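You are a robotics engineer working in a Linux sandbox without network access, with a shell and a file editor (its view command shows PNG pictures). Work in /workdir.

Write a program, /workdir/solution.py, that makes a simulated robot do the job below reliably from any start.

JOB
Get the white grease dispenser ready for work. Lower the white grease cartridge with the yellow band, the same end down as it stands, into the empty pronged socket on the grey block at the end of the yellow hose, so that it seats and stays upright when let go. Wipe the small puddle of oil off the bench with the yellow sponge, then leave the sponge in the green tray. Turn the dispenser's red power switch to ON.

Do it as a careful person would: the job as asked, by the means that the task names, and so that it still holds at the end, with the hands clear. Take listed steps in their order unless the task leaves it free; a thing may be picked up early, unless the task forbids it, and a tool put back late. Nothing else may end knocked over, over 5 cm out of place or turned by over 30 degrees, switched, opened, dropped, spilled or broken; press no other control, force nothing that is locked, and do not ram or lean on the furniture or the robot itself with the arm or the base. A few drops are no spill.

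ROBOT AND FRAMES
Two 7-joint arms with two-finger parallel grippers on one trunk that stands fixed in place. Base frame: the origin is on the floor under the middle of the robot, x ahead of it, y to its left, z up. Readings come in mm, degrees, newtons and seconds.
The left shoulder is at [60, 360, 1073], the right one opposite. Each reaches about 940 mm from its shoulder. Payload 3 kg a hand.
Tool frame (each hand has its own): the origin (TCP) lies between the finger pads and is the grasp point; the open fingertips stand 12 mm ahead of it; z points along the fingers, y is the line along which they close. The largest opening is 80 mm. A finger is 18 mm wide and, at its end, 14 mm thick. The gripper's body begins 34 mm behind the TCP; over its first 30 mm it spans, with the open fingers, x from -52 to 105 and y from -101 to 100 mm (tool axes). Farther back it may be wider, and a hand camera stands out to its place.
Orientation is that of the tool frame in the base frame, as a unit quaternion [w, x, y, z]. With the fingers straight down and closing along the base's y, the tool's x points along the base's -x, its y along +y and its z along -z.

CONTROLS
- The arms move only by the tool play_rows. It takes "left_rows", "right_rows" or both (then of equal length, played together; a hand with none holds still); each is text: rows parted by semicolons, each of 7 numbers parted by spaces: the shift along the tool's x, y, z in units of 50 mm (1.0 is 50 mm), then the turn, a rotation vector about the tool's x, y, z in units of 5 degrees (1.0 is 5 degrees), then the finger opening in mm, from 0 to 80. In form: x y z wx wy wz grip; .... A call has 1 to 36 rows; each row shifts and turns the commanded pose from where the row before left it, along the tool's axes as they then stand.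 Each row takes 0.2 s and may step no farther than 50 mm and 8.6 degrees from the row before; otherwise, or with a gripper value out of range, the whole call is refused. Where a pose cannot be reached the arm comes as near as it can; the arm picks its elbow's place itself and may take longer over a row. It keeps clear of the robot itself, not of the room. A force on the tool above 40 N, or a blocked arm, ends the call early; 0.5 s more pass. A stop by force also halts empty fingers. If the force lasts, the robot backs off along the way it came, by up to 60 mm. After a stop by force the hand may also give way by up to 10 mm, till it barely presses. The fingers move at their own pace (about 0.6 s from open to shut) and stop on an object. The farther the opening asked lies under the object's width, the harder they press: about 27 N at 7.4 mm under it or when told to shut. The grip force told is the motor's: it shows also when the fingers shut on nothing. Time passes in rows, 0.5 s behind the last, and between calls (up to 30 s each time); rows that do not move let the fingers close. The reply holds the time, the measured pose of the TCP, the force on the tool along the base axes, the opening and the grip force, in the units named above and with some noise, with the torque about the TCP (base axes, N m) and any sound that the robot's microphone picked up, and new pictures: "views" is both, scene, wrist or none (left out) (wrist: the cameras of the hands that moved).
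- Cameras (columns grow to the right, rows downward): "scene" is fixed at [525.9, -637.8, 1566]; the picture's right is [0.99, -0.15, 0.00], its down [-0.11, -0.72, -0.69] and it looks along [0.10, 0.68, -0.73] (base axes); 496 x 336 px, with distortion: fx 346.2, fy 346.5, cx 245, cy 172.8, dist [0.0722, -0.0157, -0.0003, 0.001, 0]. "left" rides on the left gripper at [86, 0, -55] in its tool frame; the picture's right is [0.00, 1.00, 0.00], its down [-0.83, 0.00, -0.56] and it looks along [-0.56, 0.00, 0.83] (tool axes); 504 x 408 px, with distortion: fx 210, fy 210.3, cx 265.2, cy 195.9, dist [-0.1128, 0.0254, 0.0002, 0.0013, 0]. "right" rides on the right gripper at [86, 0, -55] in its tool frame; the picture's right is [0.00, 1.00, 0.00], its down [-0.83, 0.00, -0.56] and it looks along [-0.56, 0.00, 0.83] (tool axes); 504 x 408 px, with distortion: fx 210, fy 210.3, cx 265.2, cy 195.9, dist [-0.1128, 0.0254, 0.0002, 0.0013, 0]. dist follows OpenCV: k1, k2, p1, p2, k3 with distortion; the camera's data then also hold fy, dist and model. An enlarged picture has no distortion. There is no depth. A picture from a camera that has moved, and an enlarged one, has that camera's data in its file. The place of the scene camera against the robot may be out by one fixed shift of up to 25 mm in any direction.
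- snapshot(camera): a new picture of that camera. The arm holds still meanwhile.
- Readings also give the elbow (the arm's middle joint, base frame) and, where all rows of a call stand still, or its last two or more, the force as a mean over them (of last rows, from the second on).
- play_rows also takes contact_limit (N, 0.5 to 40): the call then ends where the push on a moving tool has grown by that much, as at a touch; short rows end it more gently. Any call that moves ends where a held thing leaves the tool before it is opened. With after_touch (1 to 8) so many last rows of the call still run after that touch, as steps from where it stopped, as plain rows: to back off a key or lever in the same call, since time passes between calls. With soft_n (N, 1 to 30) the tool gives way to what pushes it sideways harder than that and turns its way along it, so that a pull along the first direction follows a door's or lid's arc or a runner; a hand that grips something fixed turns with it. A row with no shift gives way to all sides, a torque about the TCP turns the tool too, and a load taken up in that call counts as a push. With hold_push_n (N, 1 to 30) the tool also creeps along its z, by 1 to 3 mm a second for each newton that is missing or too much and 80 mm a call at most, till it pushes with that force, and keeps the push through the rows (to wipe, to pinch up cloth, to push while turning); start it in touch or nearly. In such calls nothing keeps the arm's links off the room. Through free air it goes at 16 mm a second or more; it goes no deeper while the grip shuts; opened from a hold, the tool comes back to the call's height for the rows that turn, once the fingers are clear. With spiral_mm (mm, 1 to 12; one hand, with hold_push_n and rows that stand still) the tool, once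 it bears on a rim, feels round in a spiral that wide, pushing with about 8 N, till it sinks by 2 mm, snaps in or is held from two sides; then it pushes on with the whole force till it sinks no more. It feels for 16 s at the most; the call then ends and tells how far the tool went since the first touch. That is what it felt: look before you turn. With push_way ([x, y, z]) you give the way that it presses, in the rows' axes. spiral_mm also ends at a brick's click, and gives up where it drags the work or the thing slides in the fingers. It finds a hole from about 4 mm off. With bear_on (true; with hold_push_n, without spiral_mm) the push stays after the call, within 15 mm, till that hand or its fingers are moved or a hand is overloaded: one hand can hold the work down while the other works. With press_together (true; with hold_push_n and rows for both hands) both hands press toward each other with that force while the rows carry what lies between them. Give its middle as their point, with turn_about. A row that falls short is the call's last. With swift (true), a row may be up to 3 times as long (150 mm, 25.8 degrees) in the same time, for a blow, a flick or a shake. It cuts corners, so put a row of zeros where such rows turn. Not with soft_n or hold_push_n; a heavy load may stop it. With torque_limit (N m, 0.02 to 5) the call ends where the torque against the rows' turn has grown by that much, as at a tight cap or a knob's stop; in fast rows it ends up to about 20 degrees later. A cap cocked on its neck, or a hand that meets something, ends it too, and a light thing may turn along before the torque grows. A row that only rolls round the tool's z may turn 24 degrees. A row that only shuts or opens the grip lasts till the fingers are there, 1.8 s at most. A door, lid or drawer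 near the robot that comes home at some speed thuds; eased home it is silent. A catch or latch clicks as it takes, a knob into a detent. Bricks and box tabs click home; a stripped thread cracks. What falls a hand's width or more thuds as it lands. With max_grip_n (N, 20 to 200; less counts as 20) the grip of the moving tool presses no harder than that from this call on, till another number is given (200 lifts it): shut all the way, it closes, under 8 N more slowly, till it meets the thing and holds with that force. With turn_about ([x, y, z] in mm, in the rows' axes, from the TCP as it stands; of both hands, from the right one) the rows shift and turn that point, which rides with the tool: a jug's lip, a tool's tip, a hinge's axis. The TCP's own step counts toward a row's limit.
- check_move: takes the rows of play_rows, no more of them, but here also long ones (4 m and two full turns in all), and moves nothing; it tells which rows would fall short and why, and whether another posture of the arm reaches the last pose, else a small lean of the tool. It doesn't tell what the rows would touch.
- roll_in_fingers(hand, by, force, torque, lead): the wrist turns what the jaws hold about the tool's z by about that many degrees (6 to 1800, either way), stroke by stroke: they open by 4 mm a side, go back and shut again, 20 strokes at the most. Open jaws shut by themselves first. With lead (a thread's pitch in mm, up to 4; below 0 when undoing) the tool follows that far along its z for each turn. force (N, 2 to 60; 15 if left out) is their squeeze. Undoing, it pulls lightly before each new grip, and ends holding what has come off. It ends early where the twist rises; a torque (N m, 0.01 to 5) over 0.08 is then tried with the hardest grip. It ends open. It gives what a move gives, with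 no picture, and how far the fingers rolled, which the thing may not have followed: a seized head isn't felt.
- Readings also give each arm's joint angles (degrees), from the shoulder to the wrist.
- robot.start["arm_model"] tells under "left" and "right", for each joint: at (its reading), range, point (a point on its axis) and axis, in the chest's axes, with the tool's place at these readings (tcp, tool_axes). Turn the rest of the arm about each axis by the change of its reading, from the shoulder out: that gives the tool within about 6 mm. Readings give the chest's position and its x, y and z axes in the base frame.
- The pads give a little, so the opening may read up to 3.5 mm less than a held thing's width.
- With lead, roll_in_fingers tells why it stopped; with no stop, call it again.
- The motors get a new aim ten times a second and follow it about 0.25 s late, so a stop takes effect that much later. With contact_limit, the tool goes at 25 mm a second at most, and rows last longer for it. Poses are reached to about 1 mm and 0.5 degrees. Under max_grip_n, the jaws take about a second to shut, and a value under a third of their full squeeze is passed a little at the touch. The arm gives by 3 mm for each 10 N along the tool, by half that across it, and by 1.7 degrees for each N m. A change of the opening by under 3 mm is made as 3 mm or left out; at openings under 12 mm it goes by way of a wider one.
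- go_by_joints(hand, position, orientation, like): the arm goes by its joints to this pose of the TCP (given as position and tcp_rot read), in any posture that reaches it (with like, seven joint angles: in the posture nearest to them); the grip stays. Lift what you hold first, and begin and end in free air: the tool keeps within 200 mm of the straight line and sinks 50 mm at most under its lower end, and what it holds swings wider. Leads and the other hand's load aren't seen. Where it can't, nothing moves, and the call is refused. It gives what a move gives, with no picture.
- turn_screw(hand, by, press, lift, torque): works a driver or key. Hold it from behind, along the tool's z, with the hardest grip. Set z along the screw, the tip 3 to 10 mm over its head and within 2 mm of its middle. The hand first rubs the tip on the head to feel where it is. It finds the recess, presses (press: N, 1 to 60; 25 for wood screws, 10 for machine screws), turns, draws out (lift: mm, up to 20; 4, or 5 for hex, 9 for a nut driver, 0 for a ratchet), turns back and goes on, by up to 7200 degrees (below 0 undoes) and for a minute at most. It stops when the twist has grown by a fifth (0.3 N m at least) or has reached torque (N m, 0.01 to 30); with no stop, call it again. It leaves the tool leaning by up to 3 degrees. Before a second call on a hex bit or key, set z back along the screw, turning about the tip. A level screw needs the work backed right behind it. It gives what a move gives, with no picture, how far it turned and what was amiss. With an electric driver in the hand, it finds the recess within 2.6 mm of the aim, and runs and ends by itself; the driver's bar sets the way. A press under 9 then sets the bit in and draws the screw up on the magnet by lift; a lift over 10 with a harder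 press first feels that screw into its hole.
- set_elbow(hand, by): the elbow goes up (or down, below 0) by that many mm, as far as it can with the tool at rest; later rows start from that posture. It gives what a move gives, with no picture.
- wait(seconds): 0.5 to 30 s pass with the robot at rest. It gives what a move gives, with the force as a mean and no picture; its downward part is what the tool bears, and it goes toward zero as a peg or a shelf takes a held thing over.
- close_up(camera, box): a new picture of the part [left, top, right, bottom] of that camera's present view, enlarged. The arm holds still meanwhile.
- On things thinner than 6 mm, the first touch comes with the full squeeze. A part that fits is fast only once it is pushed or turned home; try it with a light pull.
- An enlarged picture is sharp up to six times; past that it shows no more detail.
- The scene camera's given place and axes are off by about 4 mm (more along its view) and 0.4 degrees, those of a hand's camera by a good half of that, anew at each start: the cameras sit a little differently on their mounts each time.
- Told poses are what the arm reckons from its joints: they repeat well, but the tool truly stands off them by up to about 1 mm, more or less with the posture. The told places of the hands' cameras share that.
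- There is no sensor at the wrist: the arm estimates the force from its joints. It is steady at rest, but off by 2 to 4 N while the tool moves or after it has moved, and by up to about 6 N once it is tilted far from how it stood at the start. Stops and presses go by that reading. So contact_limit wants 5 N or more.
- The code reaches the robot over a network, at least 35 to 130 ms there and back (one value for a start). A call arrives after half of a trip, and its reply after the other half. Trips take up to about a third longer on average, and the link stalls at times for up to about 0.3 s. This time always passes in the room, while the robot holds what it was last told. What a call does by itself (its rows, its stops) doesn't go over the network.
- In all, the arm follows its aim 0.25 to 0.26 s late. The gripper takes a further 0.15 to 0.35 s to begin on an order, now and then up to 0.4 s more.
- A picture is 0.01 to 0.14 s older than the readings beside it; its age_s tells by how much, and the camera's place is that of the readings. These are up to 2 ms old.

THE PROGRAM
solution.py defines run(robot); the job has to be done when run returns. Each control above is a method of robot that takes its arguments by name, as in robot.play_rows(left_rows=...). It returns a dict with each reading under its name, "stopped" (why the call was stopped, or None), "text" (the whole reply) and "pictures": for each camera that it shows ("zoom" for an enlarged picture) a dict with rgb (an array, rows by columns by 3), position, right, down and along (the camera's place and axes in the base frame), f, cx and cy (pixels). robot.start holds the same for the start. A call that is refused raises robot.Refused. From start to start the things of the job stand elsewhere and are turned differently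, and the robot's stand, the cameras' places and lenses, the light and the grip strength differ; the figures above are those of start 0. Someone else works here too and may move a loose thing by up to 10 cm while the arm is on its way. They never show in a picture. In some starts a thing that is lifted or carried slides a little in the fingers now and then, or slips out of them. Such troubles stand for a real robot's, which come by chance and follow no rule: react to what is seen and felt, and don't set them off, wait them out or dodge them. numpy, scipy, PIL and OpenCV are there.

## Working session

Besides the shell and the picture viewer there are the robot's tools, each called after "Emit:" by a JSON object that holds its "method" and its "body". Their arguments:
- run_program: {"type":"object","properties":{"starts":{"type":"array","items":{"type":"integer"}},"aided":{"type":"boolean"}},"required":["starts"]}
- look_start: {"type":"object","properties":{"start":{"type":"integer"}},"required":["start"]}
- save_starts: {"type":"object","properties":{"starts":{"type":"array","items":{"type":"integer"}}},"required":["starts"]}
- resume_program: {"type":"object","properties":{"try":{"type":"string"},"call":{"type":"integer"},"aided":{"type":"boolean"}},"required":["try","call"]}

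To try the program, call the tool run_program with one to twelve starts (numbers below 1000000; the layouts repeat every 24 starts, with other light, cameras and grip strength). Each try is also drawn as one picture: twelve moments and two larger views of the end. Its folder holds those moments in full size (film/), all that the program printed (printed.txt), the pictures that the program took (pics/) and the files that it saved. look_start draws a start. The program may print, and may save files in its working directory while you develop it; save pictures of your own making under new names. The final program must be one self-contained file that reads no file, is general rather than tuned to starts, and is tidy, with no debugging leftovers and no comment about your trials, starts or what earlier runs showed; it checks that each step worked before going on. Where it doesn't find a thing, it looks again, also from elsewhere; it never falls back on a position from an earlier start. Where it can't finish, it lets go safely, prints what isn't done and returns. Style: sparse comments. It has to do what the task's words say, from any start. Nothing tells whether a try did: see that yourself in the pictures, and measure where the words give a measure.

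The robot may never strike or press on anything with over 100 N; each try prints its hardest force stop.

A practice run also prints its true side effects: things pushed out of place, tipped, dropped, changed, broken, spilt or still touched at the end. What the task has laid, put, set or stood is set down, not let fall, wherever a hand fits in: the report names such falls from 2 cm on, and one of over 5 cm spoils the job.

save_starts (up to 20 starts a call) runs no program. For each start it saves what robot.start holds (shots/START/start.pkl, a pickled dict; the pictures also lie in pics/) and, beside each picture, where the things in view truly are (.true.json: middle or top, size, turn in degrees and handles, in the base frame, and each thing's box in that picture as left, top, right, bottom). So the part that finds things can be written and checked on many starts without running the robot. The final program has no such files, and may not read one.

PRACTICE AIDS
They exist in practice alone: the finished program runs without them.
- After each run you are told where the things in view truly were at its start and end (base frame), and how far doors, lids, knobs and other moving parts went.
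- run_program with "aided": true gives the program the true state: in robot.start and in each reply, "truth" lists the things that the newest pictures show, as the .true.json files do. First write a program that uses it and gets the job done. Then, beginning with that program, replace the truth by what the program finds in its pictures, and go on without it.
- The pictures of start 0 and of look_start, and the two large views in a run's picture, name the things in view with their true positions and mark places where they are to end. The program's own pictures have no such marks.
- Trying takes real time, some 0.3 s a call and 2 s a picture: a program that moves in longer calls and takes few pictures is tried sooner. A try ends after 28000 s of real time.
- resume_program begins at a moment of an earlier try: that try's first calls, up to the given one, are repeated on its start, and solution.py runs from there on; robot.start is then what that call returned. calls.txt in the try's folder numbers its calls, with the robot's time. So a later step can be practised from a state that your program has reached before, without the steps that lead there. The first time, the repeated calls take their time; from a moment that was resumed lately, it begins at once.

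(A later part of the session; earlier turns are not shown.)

```bash
cd /workdir; ls; ls dev dev/parts; wc -l dev/parts/*; ls runs | tail -20
```

```text
dev
pics
runs
shots
solution.py
start0
dev:
a.png
b.png
base0.py
boxes.py
c1.py
c2.py
c3.py
c4.py
c5.py
ds.py
e1.py
e2.py
e3.py
e4.py
g0.png
g1.png
gleft.png
good_debug_1.py
gright.png
kin0.py
kv.py
lib.py
mk.sh
mv.py
o1.py
o2.py
ov.py
ov2.py
parts
parts_v2
sm.py
sol.py
t1.py
t2.py
t3.py
t4.py
t5.py
t6.py
t7.py
t8.py
t9.py
td.py
tl.py
tp.py
tv.py

dev/parts:
1_geom.py
2_vision.py
3_arm.py
4_job.py
9_debug.py
xa.py
xb.py
xc.py
xd.py
  197 dev/parts/1_geom.py
  525 dev/parts/2_vision.py
  232 dev/parts/3_arm.py
  682 dev/parts/4_job.py
   20 dev/parts/9_debug.py
    9 dev/parts/xa.py
    6 dev/parts/xb.py
   17 dev/parts/xc.py
   23 dev/parts/xd.py
 1711 total
016_start124
016_start125
016_start126
016_start127
017_start128
017_start129
017_start130
017_start131
017_start132
017_start133
017_start134
017_start135
018_start128
018_start136
018_start137
018_start138
018_start139
018_start140
018_start141
018_start142
```

```bash
cd /workdir; cat dev/parts/4_job.py
```

```text
# Ways to hold the cartridge: pitch and roll against its axis, and depth under its top.
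SEATING_HOLDS = [(pitch, 0, 19) for pitch in (20, 30, 40, 50, 60, 75, 90)]
STANDING_HOLDS = SEATING_HOLDS + [(0, 0, 30), (10, 0, 25), (0, 180, 30), (15, 180, 30), (30, 180, 19)]
LYING_HOLDS = [(pitch, roll, depth) for pitch, depth in ((0, 15), (0, 38), (0, 62), (0, 86), (0, 110), (17, 62), (-17, 62),
                                                         (17, 15), (-17, 110), (32, 15), (-32, 110), (50, 15), (-50, 110))
               for roll in (0, 180)]
HANDY_PLACE = (-150, 150)
SPONGE_OPENING, KNOB_OPENING, KNOB_GRIP = 76.0, 48.0, 6.5


def best_first(scored, most):
    return [item for score, item in sorted(scored, key=lambda pair: -pair[0])[:most] if score > -np.inf]


def merit(arm, poses, room, opening, load=NOTHING):
    """How comfortable the poses are for the arm: room for the hand and reach to spare."""
    reach = min(arm.reach_left(pose) for pose in poses)
    if reach < 3:
        return -np.inf
    gap = hand_gap(poses, room, opening, load)
    return -np.inf if gap < 4 else -100 / min(gap, 25) - 60 / min(reach, 40)


def twist(arm, pose):
    return angle(pose[1][:, 1], arm.pose[1][:, 1]) / 90


def lean(tube):
    return angle(tube[1][:, 2], Z)


def lowest(pose, points):
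    return placed(pose, points)[:, 2].min()


def lifted(pose, tube):
    """The pose raised until the cartridge clears the prongs."""
    return shifted(pose, max(PRONG_TOP + 22 - lowest(tube, TUBE_POINTS), 20) * Z)


def lies(tube):
    return lean(tube) > 60


def tube_opening(tube):
    return 48.0 if lies(tube) else 60.0


def tube_holds(arm, tube, room, hold, along=None):
    """The best poses for one way of holding the cartridge, with their merit; along is a preferred direction."""
    pitch, roll, depth = hold
    scored = []
    for azimuth in (0, 7, -7, 14, -14) if lies(tube) else range(0, 360, 10):
        pose = (placed(tube, (TUBE_LENGTH - depth) * Z), tube[1] @ aim(azimuth, pitch, roll))
        pose = shifted(pose, 5 * Z if lies(tube) else 0)
        if arm.reach_left(pose) > 3:
            awkward = abs(azimuth) / 5 if lies(tube) else angle(pose[1][:, 2], unit(pose[0] - arm.shoulder) - Z) / 60
            awkward += 0 if along is None else angle(turn(Z, azimuth) @ X, along) / 60
            scored.append((merit(arm, [pose, backed(pose, 45)], room, tube_opening(tube)) - awkward, pose))
    return [pair for pair in sorted(scored, key=lambda pair: -pair[0])[:7:2] if pair[0] > -np.inf]


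def pose_for(arm, drop, target):
    """The pose near drop that puts the held cartridge on the target."""
    axis, rotation = drop[1] @ arm.in_hand[1][:, 2], drop[1]
    if angle(axis, target[1][:, 2]) > 1.5:
        rotation = swing(axis, target[1][:, 2]) @ rotation
    return placed(target, 10 * Z) - rotation @ placed(arm.in_hand, 10 * Z), rotation


def sponge_grasps(sponge):
    """The two poses that take the sponge from above, across its narrower side."""
    height = np.abs(sponge[1][2]) @ SPONGE
    lengthwise = next(axis for axis in sponge[1].T if abs(axis[2]) < 0.7)
    position = sponge[0] + (max(22, height - 26) - height / 2) * Z
    return [(position, aim(heading(lengthwise) + half, 90)) for half in (0, 180)]


def resting(load, ground, azimuth):
    """The pose, fingers down, at which the load rests on this point."""
    return ground + load[:, 2].max() * Z, aim(azimuth, 90)


def wipe_strokes(oil, load, azimuth, way, overrun):
    """Poses that land the sponge beside the oil and draw it to and fro over all of it."""
    lane, footprint = np.cross(Z, way), load @ aim(azimuth, 90).T
    along, beside = oil @ way, oil @ lane
    near, far = along.min() - (footprint @ way).max() - 5, along.max() + overrun
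    spread = max(np.ptp(beside) / 2 - (footprint @ lane).max() + 14, 7)
    lanes = (beside.min() + beside.max()) / 2 + spread * np.array([0, 0, -1, -1, 1, 1, 0, 0])
    return [resting(load, way * end + lane * offset + BENCH * Z, azimuth) for end, offset in zip([near, far, far, near] * 2, lanes)]


class Job:
    def __init__(self, robot):
        self.robot = robot
        self.arms = [Arm(robot, side) for side in ('left', 'right')]
        self.station = self.tube = self.sponge = self.tray = self.oil = self.working = None
        self.upset = False

    def room(self, *without):
        """Everything to keep clear of, but for the named things and those in a hand."""
        without += tuple(arm.holding for arm in self.arms)
        room = station_boxes(self.station, without)
        for name, pose, boxes in (('cartridge', self.tube, tube_boxes), ('sponge', self.sponge, sponge_boxes),
                                  ('tray', self.tray, tray_boxes)):
            if pose is not None and name not in without:
                room += boxes(pose)
        return room

    def at(self, x, y, z=BENCH):
        return placed(self.station, (x, y, z))

    def nearest_first(self, point):
        return sorted(self.arms, key=lambda arm: np.linalg.norm(arm.shoulder - point))

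    def free_spots(self, radius, near, *without):
        """Places on the open mat with at least this much room around them, the nearest first."""
        room = self.room(*without)
        spots = [self.at(x, y) for x in range(-270, 1, 30) for y in range(-240, 331, 30) if x - radius >= BENCH_FRONT]
        spots = [spot for spot in spots if room.gap(spot[None] + 15 * Z, far=radius) >= radius]
        return sorted(spots, key=lambda spot: np.linalg.norm(spot - near))

    def park(self, arm):
        outward = np.sign(arm.shoulder[1])
        for ahead, aside in ((340, 50), (380, -20), (300, 160)):
            goal = (arm.shoulder + [ahead, outward * aside, 90], aim(0, 90))
            with contextlib.suppress(Blocked):
                if apart(arm.pose, goal) > 10:
                    arm.travel(goal, self.room())
                return
        raise Setback(f'the {arm.side} arm finds no way back')

    def use(self, arm):
        """Clear the other arm out of this one's way."""
        if self.working is not arm:
            self.park(self.arms[1 - self.arms.index(arm)])
            self.working = arm

    def reach_for(self, arm, grasp, distance, opening):
        self.use(arm)
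        arm.set_fingers(opening)
        arm.travel(backed(grasp, distance), self.room())

    # Looking

    def scene(self):
        return Picture(keep(self.robot.snapshot(camera='scene')['pictures']['scene']))

    def look_at(self, target, distance, arms=None, pitches=(90, 75, 60, 45), bearing=None, high=0.15, around=None):
        """Bring a hand's camera to bear on the target, which appears above the picture's middle by high."""
        room, occluders = self.room(), station_boxes(self.station, ('left prong', 'right prong', 'knob'))
        for arm, farther in itertools.product(arms or self.nearest_first(target), (1.0, 1.3)):
            facing = heading(target - arm.shoulder) if bearing is None else bearing
            eye_to_target = farther * distance * unit(CAMERA_ALONG + high * CAMERA_UP)
            views = []
            for (rank, pitch), aside in itertools.product(enumerate(pitches), range(-75, 76, 15)):
                rotation = aim(facing + aside, pitch)
                pose = (target - rotation @ (CAMERA_PLACE + eye_to_target), rotation)
                eye = placed(pose, CAMERA_PLACE)
                if arm.reach_left(pose) < 12 or occluders.hide(eye, target[None])[0]:
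                    continue
                over_bench = not arm.holding or local(self.station, pose[0])[0] > BENCH_FRONT + 50
                if over_bench and hand_gap([pose], room, arm.opening, arm.load) > 22:
                    screened = 0 if around is None else tube_boxes(self.tube).hide(eye, around).mean()
                    views.append((-2 * rank - abs(aside) / 15 - 25 * max(screened - 0.1, 0), pose))
            for pose in best_first(views, 6):
                with contextlib.suppress(Blocked):
                    arm.route(arm.posture, pose, room)
                    self.use(arm)
                    arm.travel(pose, room)
                    return arm.picture(around)
        raise Blocked('no place to look from')

    def search(self, what, finder, last, arms=None, middle=np.zeros(3), **view):
        """Find a thing where it was last seen, or else from elsewhere; the answer comes from a look straight at it."""
        def hints():
            yield last
            yield finder(self.scene())
            for x, y in ((-120, 170), (-210, -280), (-200, 420), (60, 170), (-120, -100), (-220, -500)):
                with contextlib.suppress(Blocked):
                    yield finder(self.look_at(self.at(x, y, BENCH + 20), 380, arms))

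        for found in hints():
            with contextlib.suppress(Blocked):
                for _ in range(3):
                    if found is not None:
                        before, found = found, finder(self.look_at(placed(found, middle) + 15 * Z, 300, arms, **view))
                        if found is not None and np.linalg.norm(found[0] - before[0]) < 45:
                            log('found', what, found[0], local(self.station, found[0]), heading(found[1][:, 0]), found[1][:, 2])
                            return found
        raise Setback(f'the {what} is nowhere to be seen')

    def survey(self):
        """Find the station, and roughly the loose things."""
        for swivel in (35, -70, 35):
            pictures = [arm.picture() for arm in self.arms] + [self.scene()]
            self.station = find_station(pictures)
            if self.station is not None:
                break
            for arm in self.arms:
                arm.move([(arm.pose[0] + 10 * Z, turn(Z, swivel) @ arm.pose[1])])
        else:
            raise Setback('the dispenser is nowhere to be seen')

        def best_view(finder, *known):
            found = [(pic, finder(pic, self.station, *known)) for pic in pictures]
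            found = [(pic.on_hand - np.linalg.norm(pic.ideal(pose[0])) / 2, pose) for pic, pose in found if pose is not None]
            return next(iter(best_first(found, 1)), None)

        self.tube = best_view(find_tube)
        self.sponge = best_view(find_sponge, self.tube)
        self.tray = best_view(find_tray)
        log('station', self.station[0], heading(self.station[1][:, 0]))

    # The cartridge

    def socket(self):
        return self.at(0, 0, SEAT), np.eye(3)

    def measure_socket(self, arm, drop):
        """The seat as this hand's camera sees it from the side that it will come from, so that its own offset cancels."""
        around = placed(self.station, lattice((-105, -75, BENCH), (70, 70, SEAT), 30))
        bearing = heading(np.cross(drop[1][:, 1], Z))
        for aside in (0, -30, 30):
            pic = self.look_at(self.at(0, 0, SEAT), 200, [arm], (65, 75, 55), bearing + aside, 0.2, around)
            found = find_socket(pic, self.station, self.tube)
            if found is not None:
                log('socket', found[0], heading(found[1][:, 0]))
                known = np.array(flat_values(self.station))
                self.station = flat_pose(*(known + (flat_values(found) - known) * [0.6, 0.6, 0.15]))
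                return placed(found, SEAT * Z), np.eye(3)
        raise Setback('the socket is not where the dispenser should have it')

    def tube_in_socket(self, pic):
        occluders = station_boxes(self.station)
        if tube_score(pic, self.socket(), occluders) < 0.35:
            return None
        tube, score = fit_free_tube(pic, self.socket(), occluders)
        log('in socket', local(self.station, tube[0]), tube[1][:, 2], score)
        return tube if score > 0.6 else None

    def locate_tube(self):
        self.tube = self.search('cartridge', lambda pic: self.tube_in_socket(pic) or find_tube(pic, self.station),
                                self.tube, middle=45 * Z, pitches=(75, 60, 90, 45))

    def plan_tube(self, target, holds):
        """An arm, a grasp and a pose to let go at, which together take the cartridge to the target; or None."""
        room, options = self.room('cartridge'), []
        along = None if lies(target) else self.station[1][:, 0]
        for arm, hold in itertools.product(self.arms, holds):
            grasps = tube_holds(arm, self.tube, room, hold)
            drops = tube_holds(arm, target, room, hold, along) if grasps else []
            oddness = abs(hold[2] - TUBE_LENGTH / 2) / 30 if lies(target) else abs(hold[0] - 45) / 30 + hold[1] / 90
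            options += [(a + b - oddness, (arm, grasp, drop)) for (a, grasp), (b, drop) in itertools.product(grasps, drops)]
        rehearsed = {}
        for arm, grasp, drop in best_first(options, 60):
            with contextlib.suppress(Blocked):
                if id(grasp) not in rehearsed:
                    rehearsed[id(grasp)] = None
                    posture = arm.posture._replace(opening=tube_opening(self.tube))
                    posture = arm.glide(arm.route(posture, backed(grasp, 80), self.room())[1], [grasp], room)
                    posture = arm.glide(posture._replace(opening=37), [lifted(grasp, self.tube)], room)
                    rehearsed[id(grasp)] = posture._replace(load=local(grasp, placed(self.tube, TUBE_POINTS)))
                if rehearsed[id(grasp)] is not None:
                    posture = arm.route(rehearsed[id(grasp)], lifted(drop, target), room)[1]
                    arm.glide(posture._replace(opening=tube_opening(target), load=NOTHING), [drop, backed(drop, 70)], room)
                    log('plan', arm.side, 'grasp', grasp[1][:, 2], 'x', grasp[1][:, 0], 'drop', drop[1][:, 2], 'to', target[0], target[1][:, 2])
                    return arm, grasp, drop
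        return None

    def plan_staging(self):
        """A handier place for a cartridge that no grasp takes straight to the socket, and the plan to get it there."""
        spots = self.free_spots(75, self.at(*HANDY_PLACE), 'cartridge')[:13:4]
        targets = [((spot, np.eye(3)), STANDING_HOLDS) for spot in spots]
        for aside, spot in itertools.product((90, -90, 45, -45, 0, 135, -135, 180) if lies(self.tube) else (), spots):
            bearing = heading(spot - self.nearest_first(spot)[0].shoulder) + aside
            targets.append((lying_tube([*spot[:2], bearing]), LYING_HOLDS))
        for target, holds in targets:
            plan = apart(target, self.tube) > 40 and self.plan_tube(target, holds)
            if plan:
                return *plan, target
        raise Setback('no grasp reaches the cartridge')

    def pick_tube(self, arm, grasp):
        """Close in on the cartridge, looking again on the way, and lift it."""
        self.reach_for(arm, grasp, 80, tube_opening(self.tube))
        grip = local(self.tube, grasp[0])
        for distance, leeway in ((40, 17), (0, 8)):
            pic = arm.picture()
            tube, score = fit_free_tube(pic, self.tube, station_boxes(self.station))
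            shift = placed(tube, grip) - grasp[0]
            log('closing in', tube[0], shift, score)
< truncated lines 294-380 >
...e, and its grasp."""
        room = self.room('sponge')
        for arm in arms:
            scored = [(merit(arm, [grasp, backed(grasp, 60)], room, SPONGE_OPENING) - twist(arm, grasp), grasp)
                      for grasp in sponge_grasps(self.sponge)]
            for grasp in best_first(scored, 2):
                with contextlib.suppress(Blocked):
                    posture = arm.route(arm.posture._replace(opening=SPONGE_OPENING), backed(grasp, 90), self.room())[1]
                    arm.glide(posture, [grasp], room)
                    return arm, grasp
        raise Blocked('no grasp reaches the sponge')

    def pick_sponge(self, arms):
        """Close in on the sponge, looking again on the way, and lift it; returns the arm."""
        arm, grasp = self.plan_sponge(arms)
        self.reach_for(arm, grasp, 90, SPONGE_OPENING)
        for distance, leeway in ((45, 20), (0, 8)):
            sponge = find_sponge(arm.picture(), self.station, self.tube)
            self.sponge = sponge or self.sponge
            before, grasp = grasp, min(sponge_grasps(self.sponge), key=lambda pose: twist(arm, pose))
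            log('closing in', sponge and sponge[0], grasp[0] - before[0], angle(before[1][:, 0], grasp[1][:, 0]))
            if sponge is None or np.linalg.norm(grasp[0] - before[0]) > leeway or twist(arm, grasp) > 0.15:
                raise Setback('the sponge has moved')
            arm.close_in(backed(grasp, distance), self.room('sponge'), 2.5)
        arm.grasp('sponge', 3, 50)
        arm.hold('sponge', self.sponge, SPONGE_POINTS)
        arm.move([backed(arm.pose, 70)], 15)
        return arm

    def hover(self, arm, scored):
        """Bring the sponge over the best of the poses that the arm can set it down at; returns that pose."""
        room = self.room()
        for pose in best_first(scored, 20):
            with contextlib.suppress(Blocked):
                posture = arm.route(arm.posture, backed(pose, 70), room)[1]
                arm.glide(posture._replace(opening=SPONGE_OPENING), [pose], room, 2.0)
                arm.travel(backed(pose, 70), room)
                return pose
        raise Blocked('no way to set the sponge down')

    def put_sponge(self, arm, pose):
        if arm.lower(pose, 5) > 25:
            arm.move([backed(pose, 70)], 12)
            raise Setback('the sponge does not go down')
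        self.sponge = composed(arm.pose, arm.in_hand)
        arm.release()
        arm.move([backed(arm.pose, 75)], 8)

    def bench_poses(self, arms):
        """Poses that leave the sponge on the mat within reach of all these arms, of which the first holds it."""
        room, load, scored = self.room(), self.sponge_load(), []
        for spot, azimuth in itertools.product(self.free_spots(60, self.sponge[0]), range(0, 360, 30)):
            pose = resting(load, spot, azimuth)
            if min(arm.reach_left(pose) for arm in arms) > 12:
                comfort = sum(merit(arm, [pose], room, 80, load) for arm in arms)
                scored.append((comfort - twist(arms[0], pose) - np.linalg.norm(spot - self.sponge[0]) / 300, pose))
        return scored

    def sponge_to(self, able):
        """Get the sponge into the hand of one of these arms, by way of the bench if need be; returns that arm."""
        if not able:
            raise Blocked('neither arm reaches there with the sponge')
        arm = next((arm for arm in self.arms if arm.holding), None)
        arm = arm or self.pick_sponge(able + [arm for arm in self.arms if arm not in able])
        if arm not in able:
            self.put_sponge(arm, self.hover(arm, self.bench_poses([arm, able[0]])))
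            self.locate_sponge(able)
            arm = self.pick_sponge(able)
        return arm

    # The oil

    def locate_oil(self):
        for x, y in ((-200, 20), (-200, -250), (-150, 300), (0, 170)):
            target = self.at(x, y)
            with contextlib.suppress(Blocked):
                for _ in range(2):
                    patches = find_oil(self.look_at(target, 300), self.station, self.room(), target, 220, 0.09, 300)[0]
                    if not patches:
                        break
                    if np.linalg.norm(patches[0].mean(0) - target) < 70:
                        log('oil', local(self.station, patches[0]).min(0), local(self.station, patches[0]).max(0))
                        return patches[0]
                    target = patches[0].mean(0)
        raise Setback('the oil is nowhere to be seen')

    def wipe_options(self, arm, oil):
        room, load, scored = self.room('sponge'), self.sponge_load(), []
        for azimuth, aside, overrun in itertools.product(range(0, 360, 15), (90, 270, 0, 180), (5, -8)):
            strokes = wipe_strokes(oil, load, azimuth, turn(Z, azimuth + aside) @ X, overrun)
            if min(local(self.station, placed(pose, load))[:, 0].min() for pose in strokes) > BENCH_FRONT + 3:
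                comfort = merit(arm, strokes[2:6], room, 24, load) - twist(arm, strokes[0])
                scored.append((comfort + overrun / 5 - (aside % 180 == 0), strokes))
        return best_first(scored, 25)

    def plan_wipe(self, arm, oil):
        room = self.room()
        for strokes in self.wipe_options(arm, oil):
            with contextlib.suppress(Blocked):
                arm.glide(arm.route(arm.posture, backed(strokes[0], 60), room)[1], strokes, room)
                return strokes
        raise Blocked('no room to wipe')

    def wipe(self, arm, oil):
        strokes = self.plan_wipe(arm, oil)
        arm.travel(backed(strokes[0], 60), self.room())
        if arm.lower(strokes[0], 5) > 12:
            raise Setback('the sponge does not lie flat on the bench')
        for part in (strokes[1:4], strokes[4:]):
            level = arm.pose[0][2] - strokes[0][0][2]
            if arm.play([shifted(pose, level * Z) for pose in part], 12, hold_push_n=6):
                raise Setback('the wiping was stopped')
        arm.play([backed(arm.pose, 60)], 15)

    def oil_left(self, arm):
        """Look at the wiped place, past the sponge; returns the points where oil still shows."""
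        middle, puddle, unseen = self.oil.mean(0), KDTree(self.oil), self.oil
        for aside in (0, 45, -45):
            pic = self.look_at(middle, 230, [arm], (90, 75), heading(middle - arm.shoulder) + aside, 0.4)
            patches, mat = find_oil(pic, self.station, self.room(), middle, 90, 0.065, 8)
            log('oil left', [(2.25 * len(patch), local(self.station, patch.mean(0))) for patch in patches], len(mat))
            patches = [patch for patch in patches if puddle.query(patch)[0].min() < 20]
            unseen = unseen[KDTree(mat).query(unseen)[0] > 3]
            if patches or len(unseen) < 0.05 * len(self.oil):
                return np.vstack(patches + [NOTHING])
        raise Setback('the wiped place cannot be seen')

    def wipe_oil(self):
        self.locate_tray()
        if self.oil is None:
            self.oil = self.locate_oil()
        self.locate_sponge()
        able = [arm for arm in self.nearest_first(self.oil.mean(0)) if self.wipe_options(arm, self.oil)]

        def serves_throughout(arm):
            poses = [resting(SPONGE_POINTS, point, 0) for point in (self.sponge[0], self.oil.mean(0), self.tray[0])]
            return min(arm.reach_left(pose) for pose in poses) > 25

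        able.sort(key=lambda arm: not serves_throughout(arm))
        arm, oil = self.sponge_to(able), self.oil
        for _ in range(4):
            self.wipe(arm, oil)
            oil = self.oil_left(arm)
            if not len(oil):
                return
        if len(oil) > 0.03 * len(self.oil):
            raise Setback('some oil stays on the bench')
        print('A faint speck stays on the mat, however often it is wiped.')

    # The tray

    def tray_poses(self, arm):
        room, load, scored = self.room('sponge'), self.sponge_load(), []
        for x, y, azimuth in itertools.product((-35, 0, 35), (-18, 0, 18), range(0, 360, 15)):
            pose = resting(load, placed(self.tray, (x, y, TRAY_FLOOR)), heading(self.tray[1][:, 0]) + azimuth)
            if arm.reach_left(pose) > 8 and room.gap(placed(pose, load)) > 12:
                comfort = sum(merit(arm, [pose], things, SPONGE_OPENING) for things in (room, station_boxes(self.station)))
                scored.append((comfort - twist(arm, pose) - np.hypot(x, y) / 20, pose))
        return scored

    def sponge_in_tray(self):
        """Whether a fresh look shows the sponge within the tray's walls."""
        self.locate_tray([self.working] + self.nearest_first(self.tray[0]))
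        pic = self.working.picture()
        for blob, _ in blobs(opened(pic.yellow, 2), 80, 4):
            points = local(self.tray, pic.at_height(outline(blob), BENCH + TRAY_FLOOR + 22))[:, :2]
            area = cv2.contourArea(cv2.convexHull(points.astype(np.float32)))
            log('yellow in tray', area, np.abs(points).max(0))
            if area > 2000 and (np.abs(points) < TRAY[:2] / 2 + 3).all():
                return True
        return False

    def stow_sponge(self):
        if not any(arm.holding for arm in self.arms):
            self.locate_tray()
            try:
                self.locate_sponge()
                self.plan_sponge(self.arms)
            except Setback:
                if self.sponge_in_tray():
                    return
                raise
        for _ in range(4):
            arm = self.sponge_to([arm for arm in self.nearest_first(self.tray[0]) if best_first(self.tray_poses(arm), 1)])
            pose = self.hover(arm, self.tray_poses(arm))
            if tray_stands(arm.picture(), self.station, self.tray):
                break
            before = self.tray
            self.locate_tray([arm], 0.45)
            if np.abs(placed(before, TRAY_OUTLINE)[:, None] - placed(self.tray, TRAY_OUTLINE)).max(2).min(1).max() < 8:
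                pose = self.hover(arm, self.tray_poses(arm))
                break
        else:
            raise Setback('the tray keeps moving')
        self.put_sponge(arm, pose)
        if not self.sponge_in_tray():
            raise Setback('the sponge is not in the tray')

    # The switch

    def read_knob(self):
        guess = placed(self.station, KNOB_FACE)
        around = placed(self.station, corners(KNOB_FACE - 30, KNOB_FACE + 30))
        arm = self.nearest_first(guess)[0]
        for aside, distance in ((0, 150), (15, 190), (-15, 190)):
            bearing = heading(self.station[1][:, 0]) + aside
            knob = find_knob(self.look_at(guess, distance, [arm], (55, 65, 75), bearing, 0.0, around), self.station)
            log('knob', knob)
            if knob is not None:
                return arm, *knob
        raise Setback('the power switch cannot be made out')

    def plan_stroke(self, arm, face, wanted):
        """The poses of one turn of the knob, as long as the room allows wherever the tray stands."""
        room = self.room('knob', 'tray') + Boxes([(self.station, (BENCH_FRONT, -520, BENCH), (-80, -120, BENCH + TRAY[2]))])
        axis, bearing = self.station[1][:, 0], heading(self.station[1][:, 0])
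        for stroke in (min(wanted, longest) for longest in (33, 24, 16, 10)):
            scored = []
            for pitch, middle in itertools.product((44, 47, 50, 52), (-16, -8, 0, 8, 16)):
                poses = [(face + KNOB_GRIP * axis, turn(axis, middle + part * stroke) @ aim(bearing, pitch)) for part in (-0.5, 0, 0.5)]
                scored.append((merit(arm, poses, room, KNOB_OPENING) - abs(middle) / 16, poses))
            for poses in best_first(scored, 8):
                with contextlib.suppress(Blocked):
                    posture = arm.route(arm.posture._replace(opening=KNOB_OPENING), backed(poses[0], 45), self.room())[1]
                    arm.glide(posture, poses + [backed(poses[-1], 45)], room)
                    log('stroke', stroke, hand_gap(poses, room, KNOB_OPENING), 90 - angle(poses[1][1][:, 2], -Z))
                    return poses
        raise Blocked('no room to turn the switch')

    def switch_on(self):
        for _ in range(12):
            arm, face, pointer = self.read_knob()
            if pointer > POINTER_ON - 2.5:
                return
            poses = self.plan_stroke(arm, face, POINTER_ON - pointer + 3)
            self.reach_for(arm, poses[0], 45, KNOB_OPENING)
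            arm.move(poses[:1], 5, within=1.2, contact_limit=10)
            arm.grasp('knob', 22, 36)
            arm.play(poses[1:], 5, 2.5)
            arm.release()
            arm.play([backed(arm.pose, 45)], 10)
        raise Setback('the switch does not come to ON')

    # The whole job

    def set_down(self, arm):
        """Put what the hand holds on a free place on the mat."""
        if arm.holding == 'sponge':
            self.put_sponge(arm, self.hover(arm, self.bench_poses([arm])))
            return
        self.watch_tube(arm)
        tube = composed(arm.pose, arm.in_hand)
        arm.move([lifted(arm.pose, tube)], 10)
        for spot in self.free_spots(60, self.at(*HANDY_PLACE))[:30:3]:
            with contextlib.suppress(Blocked):
                self.put_tube(arm, arm.pose, lying_tube([*spot[:2], heading(tube[1][:, 2])]) if lies(tube) else (spot, np.eye(3)))
                return

    def let_go(self):
        """Set down whatever is held, free the fingers and draw the hand back."""
        arm = self.working
        if arm is None:
            return
        if arm.holding:
            with contextlib.suppress(Setback):
                self.set_down(arm)
        if arm.holding:
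            arm.lower(shifted(arm.pose, (BENCH - lowest(arm.pose, arm.load)) * Z), 6)
        if arm.opening == 0:
            arm.release()
        arm.play([backed(arm.pose, 50)], 10, contact_limit=10)

    def withdraw(self):
        for arm in self.arms:
            self.park(arm)

    def attempt(self, step, tries):
        for _ in range(tries):
            try:
                if self.upset:
                    self.let_go()
                self.upset = False
                step()
                return True
            except (Setback, self.robot.Refused, ValueError, cv2.error) as setback:
                print(f'{step.__name__}: {setback}')
                log(trace_back(setback))
                self.upset = True
        return False

    def work(self):
        steps = [(self.survey, 2, 'finding the dispenser'), (self.seat_cartridge, 7, 'seating the cartridge'),
                 (self.wipe_oil, 6, 'wiping up the oil'), (self.stow_sponge, 6, 'leaving the sponge in the tray'),
                 (self.switch_on, 4, 'switching the power on')]
        while steps and self.attempt(*steps[0][:2]):
            steps.pop(0)
        if self.station is not None:
            self.attempt(self.withdraw, 3)
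        print('Not done: ' + ', '.join(name for _, _, name in steps) if steps else 'Done.')


def run(robot):
    Job(robot).work()
```

```bash
cd /workdir; cat dev/parts/3_arm.py; cat dev/parts/9_debug.py; cat dev/mk.sh; cat dev/parts/xd.py 2>/dev/null || cat dev/xd.py
```

```text
class Setback(Exception):
    """Something didn't go as planned; the step looks again and starts over."""


class Blocked(Setback):
    """The arm's model can't make this move."""


Posture = collections.namedtuple('Posture', 'joints pose opening load')
HAND_POINTS = np.vstack([lattice(low, high, 13) for low, high in HAND])
CAMERA_PLACE, CAMERA_ALONG, CAMERA_UP = np.array([86.0, 0, -55]), np.array([-0.56, 0, 0.83]), np.array([0.83, 0, 0.56])
NOTHING = np.zeros((0, 3))


@functools.lru_cache(None)
def hand_points(opening):
    return np.vstack([HAND_POINTS] + [lattice(low, high, 10) for low, high in finger_bounds(opening)])


def hand_gap(poses, room, opening, load=NOTHING):
    """The least clearance of the hand and its load at the poses; negative if the hand meets the bench."""
    hand = np.vstack([placed(pose, hand_points(round(opening))) for pose in poses])
    if hand[:, 2].min() < BENCH + 2:
        return -1.0
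    return room.gap(np.vstack([hand] + [placed(pose, load) for pose in poses]))


def steps_between(start, end, length, degrees):
    """Evenly spaced poses from after start up to end."""
    shift, twist = end[0] - start[0], spin_between(start[1], end[1])
    count = int(np.ceil(max(np.linalg.norm(shift) / length, np.degrees(np.linalg.norm(twist)) / degrees, 1e-9)))
    return [(start[0] + shift * i / count, spin(twist * i / count) @ start[1]) for i in range(1, count + 1)]


def apart(a, b):
    """The distance between two poses, with a turn counted at a radius of 100 mm."""
    return max(np.linalg.norm(a[0] - b[0]), 100 * np.linalg.norm(spin_between(a[1], b[1])))


def backed(pose, distance):
    return shifted(pose, -distance * pose[1][:, 2])


class Arm:
    """One arm: a model to rehearse moves on, and the calls that make them."""

    def __init__(self, robot, side):
        self.robot, self.side = robot, side
        model = robot.start['arm_model'][side]
        chest = (np.array(robot.start['chest position'], float), np.array(robot.start['chest axes'], float).T)
        self.zero, self.limits = np.radians(model['at']), np.radians(model['range'])
        self.pivots = placed(chest, model['point'])
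        self.hinges = np.array([unit(chest[1] @ axis) for axis in model['axis']])
        self.tool = (placed(chest, model['tcp']), Rotation.from_matrix(chest[1] @ np.array(model['tool_axes']).T).as_matrix())
        self.shoulder = self.pivots[0]
        self.opening = self.opening_before = 80.0
        self.holding, self.in_hand, self.load = None, None, NOTHING
        self.missed = []
        self.note(robot.start)

    def note(self, reply):
        w, x, y, z = reply[f'{self.side}_tcp_rot']
        self.pose = (np.array(reply[f'{self.side}_position'], float), Rotation.from_quat([x, y, z, w]).as_matrix())
        self.joints = np.radians(reply[f'{self.side}_joint angles'])
        self.width = reply[f'{self.side}_gripper_width']
        return reply

    @property
    def posture(self):
        return Posture(self.joints, self.pose, self.opening, self.load)

    def forward(self, joints):
        rotation, shift, pivots, hinges = np.eye(3), np.zeros(3), [], []
        for pivot, hinge, by in zip(self.pivots, self.hinges, joints - self.zero):
            pivots.append(rotation @ pivot + shift)
            hinges.append(rotation @ hinge)
            rotation = rotation @ spin(hinge * by)
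            shift = pivots[-1] - rotation @ pivot
        return (rotation @ self.tool[0] + shift, rotation @ self.tool[1]), np.array(pivots), np.array(hinges)

    def solve(self, joints, pose):
        """The nearest joint angles for a pose close by, as the robot picks them, and balls around its links."""
        start = joints
        for _ in range(6):
            (position, rotation), pivots, hinges = self.forward(joints)
            miss = np.r_[(pose[0] - position) / 300, cv2.Rodrigues(pose[1] @ rotation.T)[0].ravel()]
            if np.abs(miss).max() < 0.002:
                room = np.minimum(joints - self.limits[:, 0], self.limits[:, 1] - joints)
                tight = (room < np.radians(4)) & (np.abs(joints - self.limits.mean(1)) > np.abs(start - self.limits.mean(1)))
                if tight.any() or np.abs(joints - start).max() > 0.4:
                    break
                elbow, wrist = pivots[3], pivots[5]
                balls = [*np.linspace(elbow, wrist, 8), *np.linspace(placed(pose, -160 * Z), placed(pose, -250 * Z), 4)]
                balls += [wrist + side * 65 * hinges[5] + back * (elbow - wrist) for side in (-1, 1) for back in (0, 0.25)]
                return joints, np.array(balls)
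            jacobian = np.vstack([np.cross(hinges, position - pivots).T / 300, hinges.T])
            joints = joints + jacobian.T @ np.linalg.solve(jacobian @ jacobian.T + 1e-4 * np.eye(6), miss)
        raise Blocked('out of reach')

    def reach_left(self, pose):
        """How much farther the wrist could stretch at this pose."""
        x, y, z = local(pose, self.shoulder)
        return 719 - np.hypot(np.hypot(x, y) - 88, z + 207)

    def glide(self, posture, path, room, need=3.0):
        """Rehearse straight moves through the path's poses; returns the posture at the end."""
        poses = [p for a, b in zip([posture.pose] + path, path) for p in steps_between(a, b, 15, 4)]
        if hand_gap(poses, room, posture.opening, posture.load) < need:
            raise Blocked('no room for the hand')
        if sum(any(apart(pose, missed) < 10 for pose in poses) for missed in self.missed) > 1:
            raise Blocked('the arm keeps falling short there')
        joints, links = posture.joints, []
        for pose in poses:
            joints, balls = self.solve(joints, pose)
            links.append(balls)
        links = np.vstack(links)
        if room.gap(links, 55) < 3 or links[:, 2].min() < BENCH + 60:
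            raise Blocked('no room for the arm')
        return posture._replace(joints=joints, pose=path[-1])

    def route(self, posture, goal, room):
        """A free way to the goal: straight, or by way of raised and drawn-back poses. Returns (path, posture)."""
        start = posture.pose
        ends = [hand_gap([pose], room, posture.opening, posture.load) for pose in (start, goal)]
        if ends[1] < 3 or self.reach_left(goal) < 0:
            raise Blocked('goal not free')
        need = min(20.0, 0.8 * min(ends))

        def aside(pose, up, back):
            return shifted(pose, up * Z + back * unit((self.shoulder - pose[0]) * [1, 1, 0]))

        detours = [(50, 0), (20, 90), (100, 60), (90, 180), (200, 120)]
        paths = [[goal]] + [[aside(start, *d), aside(goal, *d), goal] for d in detours]
        for detour in detours[2:]:
            first, last = aside(start, *detour), aside(goal, *detour)
            between = (first[0] + last[0]) / 2
            facing = aim(heading(between - self.shoulder), 75)
            if len(posture.load):
                facing = turn(Z, heading(facing[:, 1]) - heading(start[1][:, 1])) @ start[1]
            paths.append([first, (between, facing), last, goal])
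        for path in paths:
            try:
                return path, self.glide(posture, path, room, need)
            except Blocked:
                pass
        raise Blocked('no free way')

    def send(self, rows, **options):
        text = ';'.join(' '.join(f'{value:.4f}' for value in row) for row in rows)
        return self.note(self.robot.play_rows(**{f'{self.side}_rows': text}, **options))

    def play(self, path, length=35.0, degrees=6.5, **options):
        """Move straight through the path's poses, pausing at each corner; returns why it was stopped, or None."""
        rows, at = [], self.pose
        for goal in path:
            if rows:
                rows.append([0, 0, 0, 0, 0, 0, self.opening])
            for pose in steps_between(at, goal, length, degrees):
                shift, rotation = relative(at, pose)
                rows.append([*(shift / 50), *(np.degrees(spin_between(np.eye(3), rotation)) / 5), self.opening])
                at = pose
        for first in range(0, len(rows), 36):
            reply = self.send(rows[first:first + 36], **options)
            log(self.side, 'play', len(rows), options, 'at', self.pose[0], 'err', self.pose[0] - path[-1][0], 'w', self.width, 'F', reply[f'{self.side}_contact_force'], 't', reply['clock'], (reply['stopped'] or '')[:90].replace('the force on the tool changed by as much as was','touch'), [l for l in reply['text'].split('\n') if 'heard' in l] or '')
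            self.check_hold(reply['stopped'] or '')
            if reply['stopped']:
                return reply['stopped']
        return None

    def check_hold(self, stopped):
        if self.holding and (self.width < 2.5 or 'left the tool' in stopped):
            what, self.holding, self.load = self.holding, None, NOTHING
            raise Setback(f'the {what} slipped out of the fingers')

    def move(self, path, length=35.0, degrees=6.5, within=2.5, **options):
        """Move through free air and make sure of arriving."""
        stopped = self.play(path, length, degrees, **options)
        if not stopped and within < apart(self.pose, path[-1]) < 20:
            stopped = self.play(path[-1:], 5, 2, **options)
        if apart(self.pose, path[-1]) > within + 2:
            self.missed.append(path[-1])
            raise Setback(f'the {self.side} hand fell short: {stopped}')

    def travel(self, goal, room):
        self.move(self.route(self.posture, goal, room)[0], *((22, 5) if self.holding else (35, 6.5)))

    def close_in(self, goal, room, within):
        if hand_gap(steps_between(self.pose, goal, 10, 4), room, self.opening) < 0.5:
            raise Blocked('no room for the hand')
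        self.move([goal], 12, within=within)

    def lower(self, goal, force):
        """Go down until the load touches, a little past the goal at most; returns the height over the goal."""
        for _ in range(3):
            before = self.pose[0][2]
            stopped = self.play([shifted(goal, -7 * Z)], 4, contact_limit=force)
            if not stopped or self.pose[0][2] - goal[0][2] < 2 or before - self.pose[0][2] < 2.5:
                break
        return self.pose[0][2] - goal[0][2]

    def set_fingers(self, opening, steps=1):
        self.opening = opening
        self.send([[0, 0, 0, 0, 0, 0, width] for width in np.linspace(self.width, opening, steps + 1)[1:].clip(0, 80)])
        log(self.side, 'fingers', opening, self.width)

    def hold(self, what, pose, points):
        self.holding, self.in_hand = what, relative(self.pose, pose)
        self.load = placed(self.in_hand, points)

    def grasp(self, what, least, most):
        self.opening_before = self.opening
        self.set_fingers(0)
        if not least < self.width < most:
            raise Setback(f'the fingers closed to {self.width:.0f} mm, which is not the {what}')

    def release(self, opening=None):
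        self.holding, self.load = None, NOTHING
        self.set_fingers(opening or self.opening_before, 4)

    def picture(self, around=None, past_load=True):
        """A picture from the hand's camera; enlarged to the given points, if any."""
        own = (self.pose, self.width, self.load if past_load else NOTHING)
        pic = Picture(keep(self.robot.snapshot(camera=self.side)['pictures'][self.side], *own), *own)
        if around is None:
            return pic
        pixels, size = pic.project(around), np.array([pic.width, pic.height])
        half = size / 2 * np.clip((np.ptp(pixels, axis=0) / size).max(), 0.2, 1.0)
        middle = np.clip((pixels.min(0) + pixels.max(0)) / 2, half, size - half)
        box = [int(v) for v in (*(middle - half), *(middle + half))]
        return Picture(keep(self.robot.close_up(camera=self.side, box=box)['pictures']['zoom'], *own), *own)




import pickle, builtins, traceback
np.set_printoptions(precision=2, suppress=True, linewidth=200)
KEPT, LOG = [], []
def log(*a):
    LOG.append(' '.join(str(round(float(x), 2) if isinstance(x, (float, np.floating)) else x) for x in a))
def print(*a):
    log('>>>', *a); builtins.print(*a)
def keep(data, *own):
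    KEPT.append((data, *own)); log('  pic', len(KEPT) - 1); return data
def trace_back(e):
    return '   at ' + ' > '.join(f'{f.name}:{f.lineno}' for f in traceback.extract_tb(e.__traceback__))
_run = run
def run(robot):
    try:
        _run(robot)
    finally:
        pickle.dump(KEPT, open('kept.pkl', 'wb'))
        open('log.txt', 'w').write('\n'.join(LOG) + '\n')
cd /workdir/dev/parts; cat 1_geom.py 2_vision.py 3_arm.py 4_job.py 9_debug.py > /workdir/dev/sol.py; cat /workdir/dev/sol.py $1 > /workdir/solution.py; python3 -c "import ast;ast.parse(open('/workdir/solution.py').read())"

_send = Arm.send
TEST = {'left': None}
def send(self, rows, **options):
    if TEST['left'] is None:
        rng = np.random.default_rng(int(self.robot.start['pictures']['scene']['rgb'].astype(int).sum()))
        TEST['left'], TEST['at'] = 1, rng.uniform(0.5, 0.9)
    rows = [list(r) for r in rows]
    travel = sum(np.linalg.norm(r[:3]) for r in rows) * 50
    if TEST['left'] and self.holding == 'cartridge' and not options and self.pose[0][2] > 990 and travel > 60 and self.width > 20:
        TEST['left'] -= 1
        k = max(int(len(rows) * TEST['at']) - 2, 0)
        rows = rows[:k] + [r[:6] + [46] for r in rows[k:k + 3]]
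        _send(self, rows)
        print('TEST DROP', round(TEST['at'], 2), local(JOB[0].station, self.pose[0]).round())
        return _send(self, [[0] * 7])
    return _send(self, rows, **options)
Arm.send = send
JOB = []
def work(self):
    JOB.append(self)
    self.survey(); ok = self.attempt(self.seat_cartridge, 7); self.attempt(self.withdraw, 3); print('seated', ok)
Job.work = work
```

```bash
cd /workdir; sed -n 280,385p dev/parts/4_job.py
```

```text
            plan = apart(target, self.tube) > 40 and self.plan_tube(target, holds)
            if plan:
                return *plan, target
        raise Setback('no grasp reaches the cartridge')

    def pick_tube(self, arm, grasp):
        """Close in on the cartridge, looking again on the way, and lift it."""
        self.reach_for(arm, grasp, 80, tube_opening(self.tube))
        grip = local(self.tube, grasp[0])
        for distance, leeway in ((40, 17), (0, 8)):
            pic = arm.picture()
            tube, score = fit_free_tube(pic, self.tube, station_boxes(self.station))
            shift = placed(tube, grip) - grasp[0]
            log('closing in', tube[0], shift, score)
            if score < 0.6 or np.linalg.norm(shift) > leeway:
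                self.tube = find_tube(pic, self.station) or self.tube
                raise Setback('the cartridge has moved')
            shift[2] = 0 if lies(self.tube) else shift[2]
            grasp, self.tube = shifted(grasp, shift), shifted(self.tube, shift)
            arm.close_in(backed(grasp, distance), self.room('cartridge'), 1.2)
        arm.grasp('cartridge', 31, 42)
        arm.hold('cartridge', self.tube, TUBE_POINTS)
        arm.move([lifted(arm.pose, self.tube)], 12)

    @staticmethod
    def watch_tube(arm):
        """See how the cartridge sits in the fingers, unless the camera looks along it; returns whether it has slid."""
        if not 35 < angle(local(arm.in_hand, CAMERA_PLACE) - TUBE_LENGTH / 2 * Z, Z) < 140:
            return False
        tube, score = fit_held_tube(arm.picture(past_load=False), arm.pose, arm.in_hand)
        slide = local(arm.pose, tube[0]) - arm.in_hand[0]
        log('in hand', slide, 'grip', local(arm.pose, placed(tube, 105 * Z)), tube[1][:, 2], score)
        if score > 0.55:
            arm.hold('cartridge', tube, TUBE_POINTS)
        return score > 0.55 and np.linalg.norm(slide) > 2.5

    def carry_tube(self, arm, drop, target):
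        """Bring the cartridge over the target, turned about its axis if need be; returns the pose to let go at."""
        room = self.room()
        self.watch_tube(arm)
        for by in (0, 12, -12, 25, -25, 45, -45):
            pose = pose_for(arm, (drop[0], turn(target[1][:, 2], by) @ drop[1]), target)
            with contextlib.suppress(Blocked):
                posture = arm.route(arm.posture, lifted(pose, target), room)[1]
                arm.glide(posture._replace(opening=tube_opening(target), load=NOTHING), [pose, backed(pose, 70)], room, 1.0)
                log('carry', by)
                arm.travel(lifted(pose, target), room)
                return pose
        raise Blocked('no way to set the cartridge down')

    def put_tube(self, arm, drop, target):
        """Carry the cartridge over the target, lower it until it bears there, and let go."""
        drop = self.carry_tube(arm, drop, target)
        bearing_height = lowest(target, TUBE_POINTS) + (8 if target[0][2] > PLATE else 28)
        nudges = [(0, 0, 0), (0, 2.5, 0), (0, -2.5, 0), (4, 0, 0), (-4, 0, 0), (0, 5, 0), (0, -5, 0)]
        for _ in range(8):
            self.watch_tube(arm)
            goal = shifted(pose_for(arm, drop, target), self.station[1] @ nudges[0])
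            arm.glide(arm.posture._replace(load=NOTHING), [shifted(goal, 45 * Z), goal], self.room(), 0.5)
            arm.move([shifted(goal, 45 * Z)], 8, 3, within=0.9)
            arm.lower(goal, 6)
            slid = self.watch_tube(arm)
            tube = composed(arm.pose, arm.in_hand)
            log('foot', tube[0] - target[0])
            if lowest(tube, TUBE_POINTS) < bearing_height and angle(tube[1][:, 2], target[1][:, 2]) < 4:
                self.tube = target
                arm.release(tube_opening(target))
                arm.move([backed(arm.pose, 70)], 10)
                return
            nudges = nudges if slid else nudges[1:] + nudges[:1]
            arm.move([lifted(arm.pose, tube)], 10)
        raise Setback('the cartridge does not go down')

    def seat_cartridge(self):
        for tolerance in (5, 8, 11, 11):
            self.locate_tube()
            plan = self.plan_tube(self.socket(), SEATING_HOLDS)
            arm, grasp, drop, target = (*plan, self.measure_socket(plan[0], plan[2])) if plan else self.plan_staging()
            self.pick_tube(arm, grasp)
            self.put_tube(arm, drop, target)
            tube = self.tube_in_socket(arm.picture()) if plan else None
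            log('seated', tube and tube[0] - target[0])
            if tube and lean(tube) < 4:
                x, y, z = tube[0] - target[0]
                if np.hypot(x, y) < tolerance and z < 7:
                    return
        raise Setback('the cartridge is not seated')

    # The sponge

    def locate_sponge(self, arms=None):
        self.sponge = self.search('sponge', lambda pic: find_sponge(pic, self.station, self.tube), self.sponge, arms)

    def locate_tray(self, arms=None, high=0.15):
        self.tray = self.search('tray', lambda pic: find_tray(pic, self.station), self.tray, arms, high=high)

    def sponge_load(self):
        return local(sponge_grasps(self.sponge)[0], placed(self.sponge, SPONGE_POINTS))

    def plan_sponge(self, arms):
        """The first of the arms that can take the sponge, and its grasp."""
        room = self.room('sponge')
        for arm in arms:
            scored = [(merit(arm, [grasp, backed(grasp, 60)], room, SPONGE_OPENING) - twist(arm, grasp), grasp)
                      for grasp in sponge_grasps(self.sponge)]
            for grasp in best_first(scored, 2):
```

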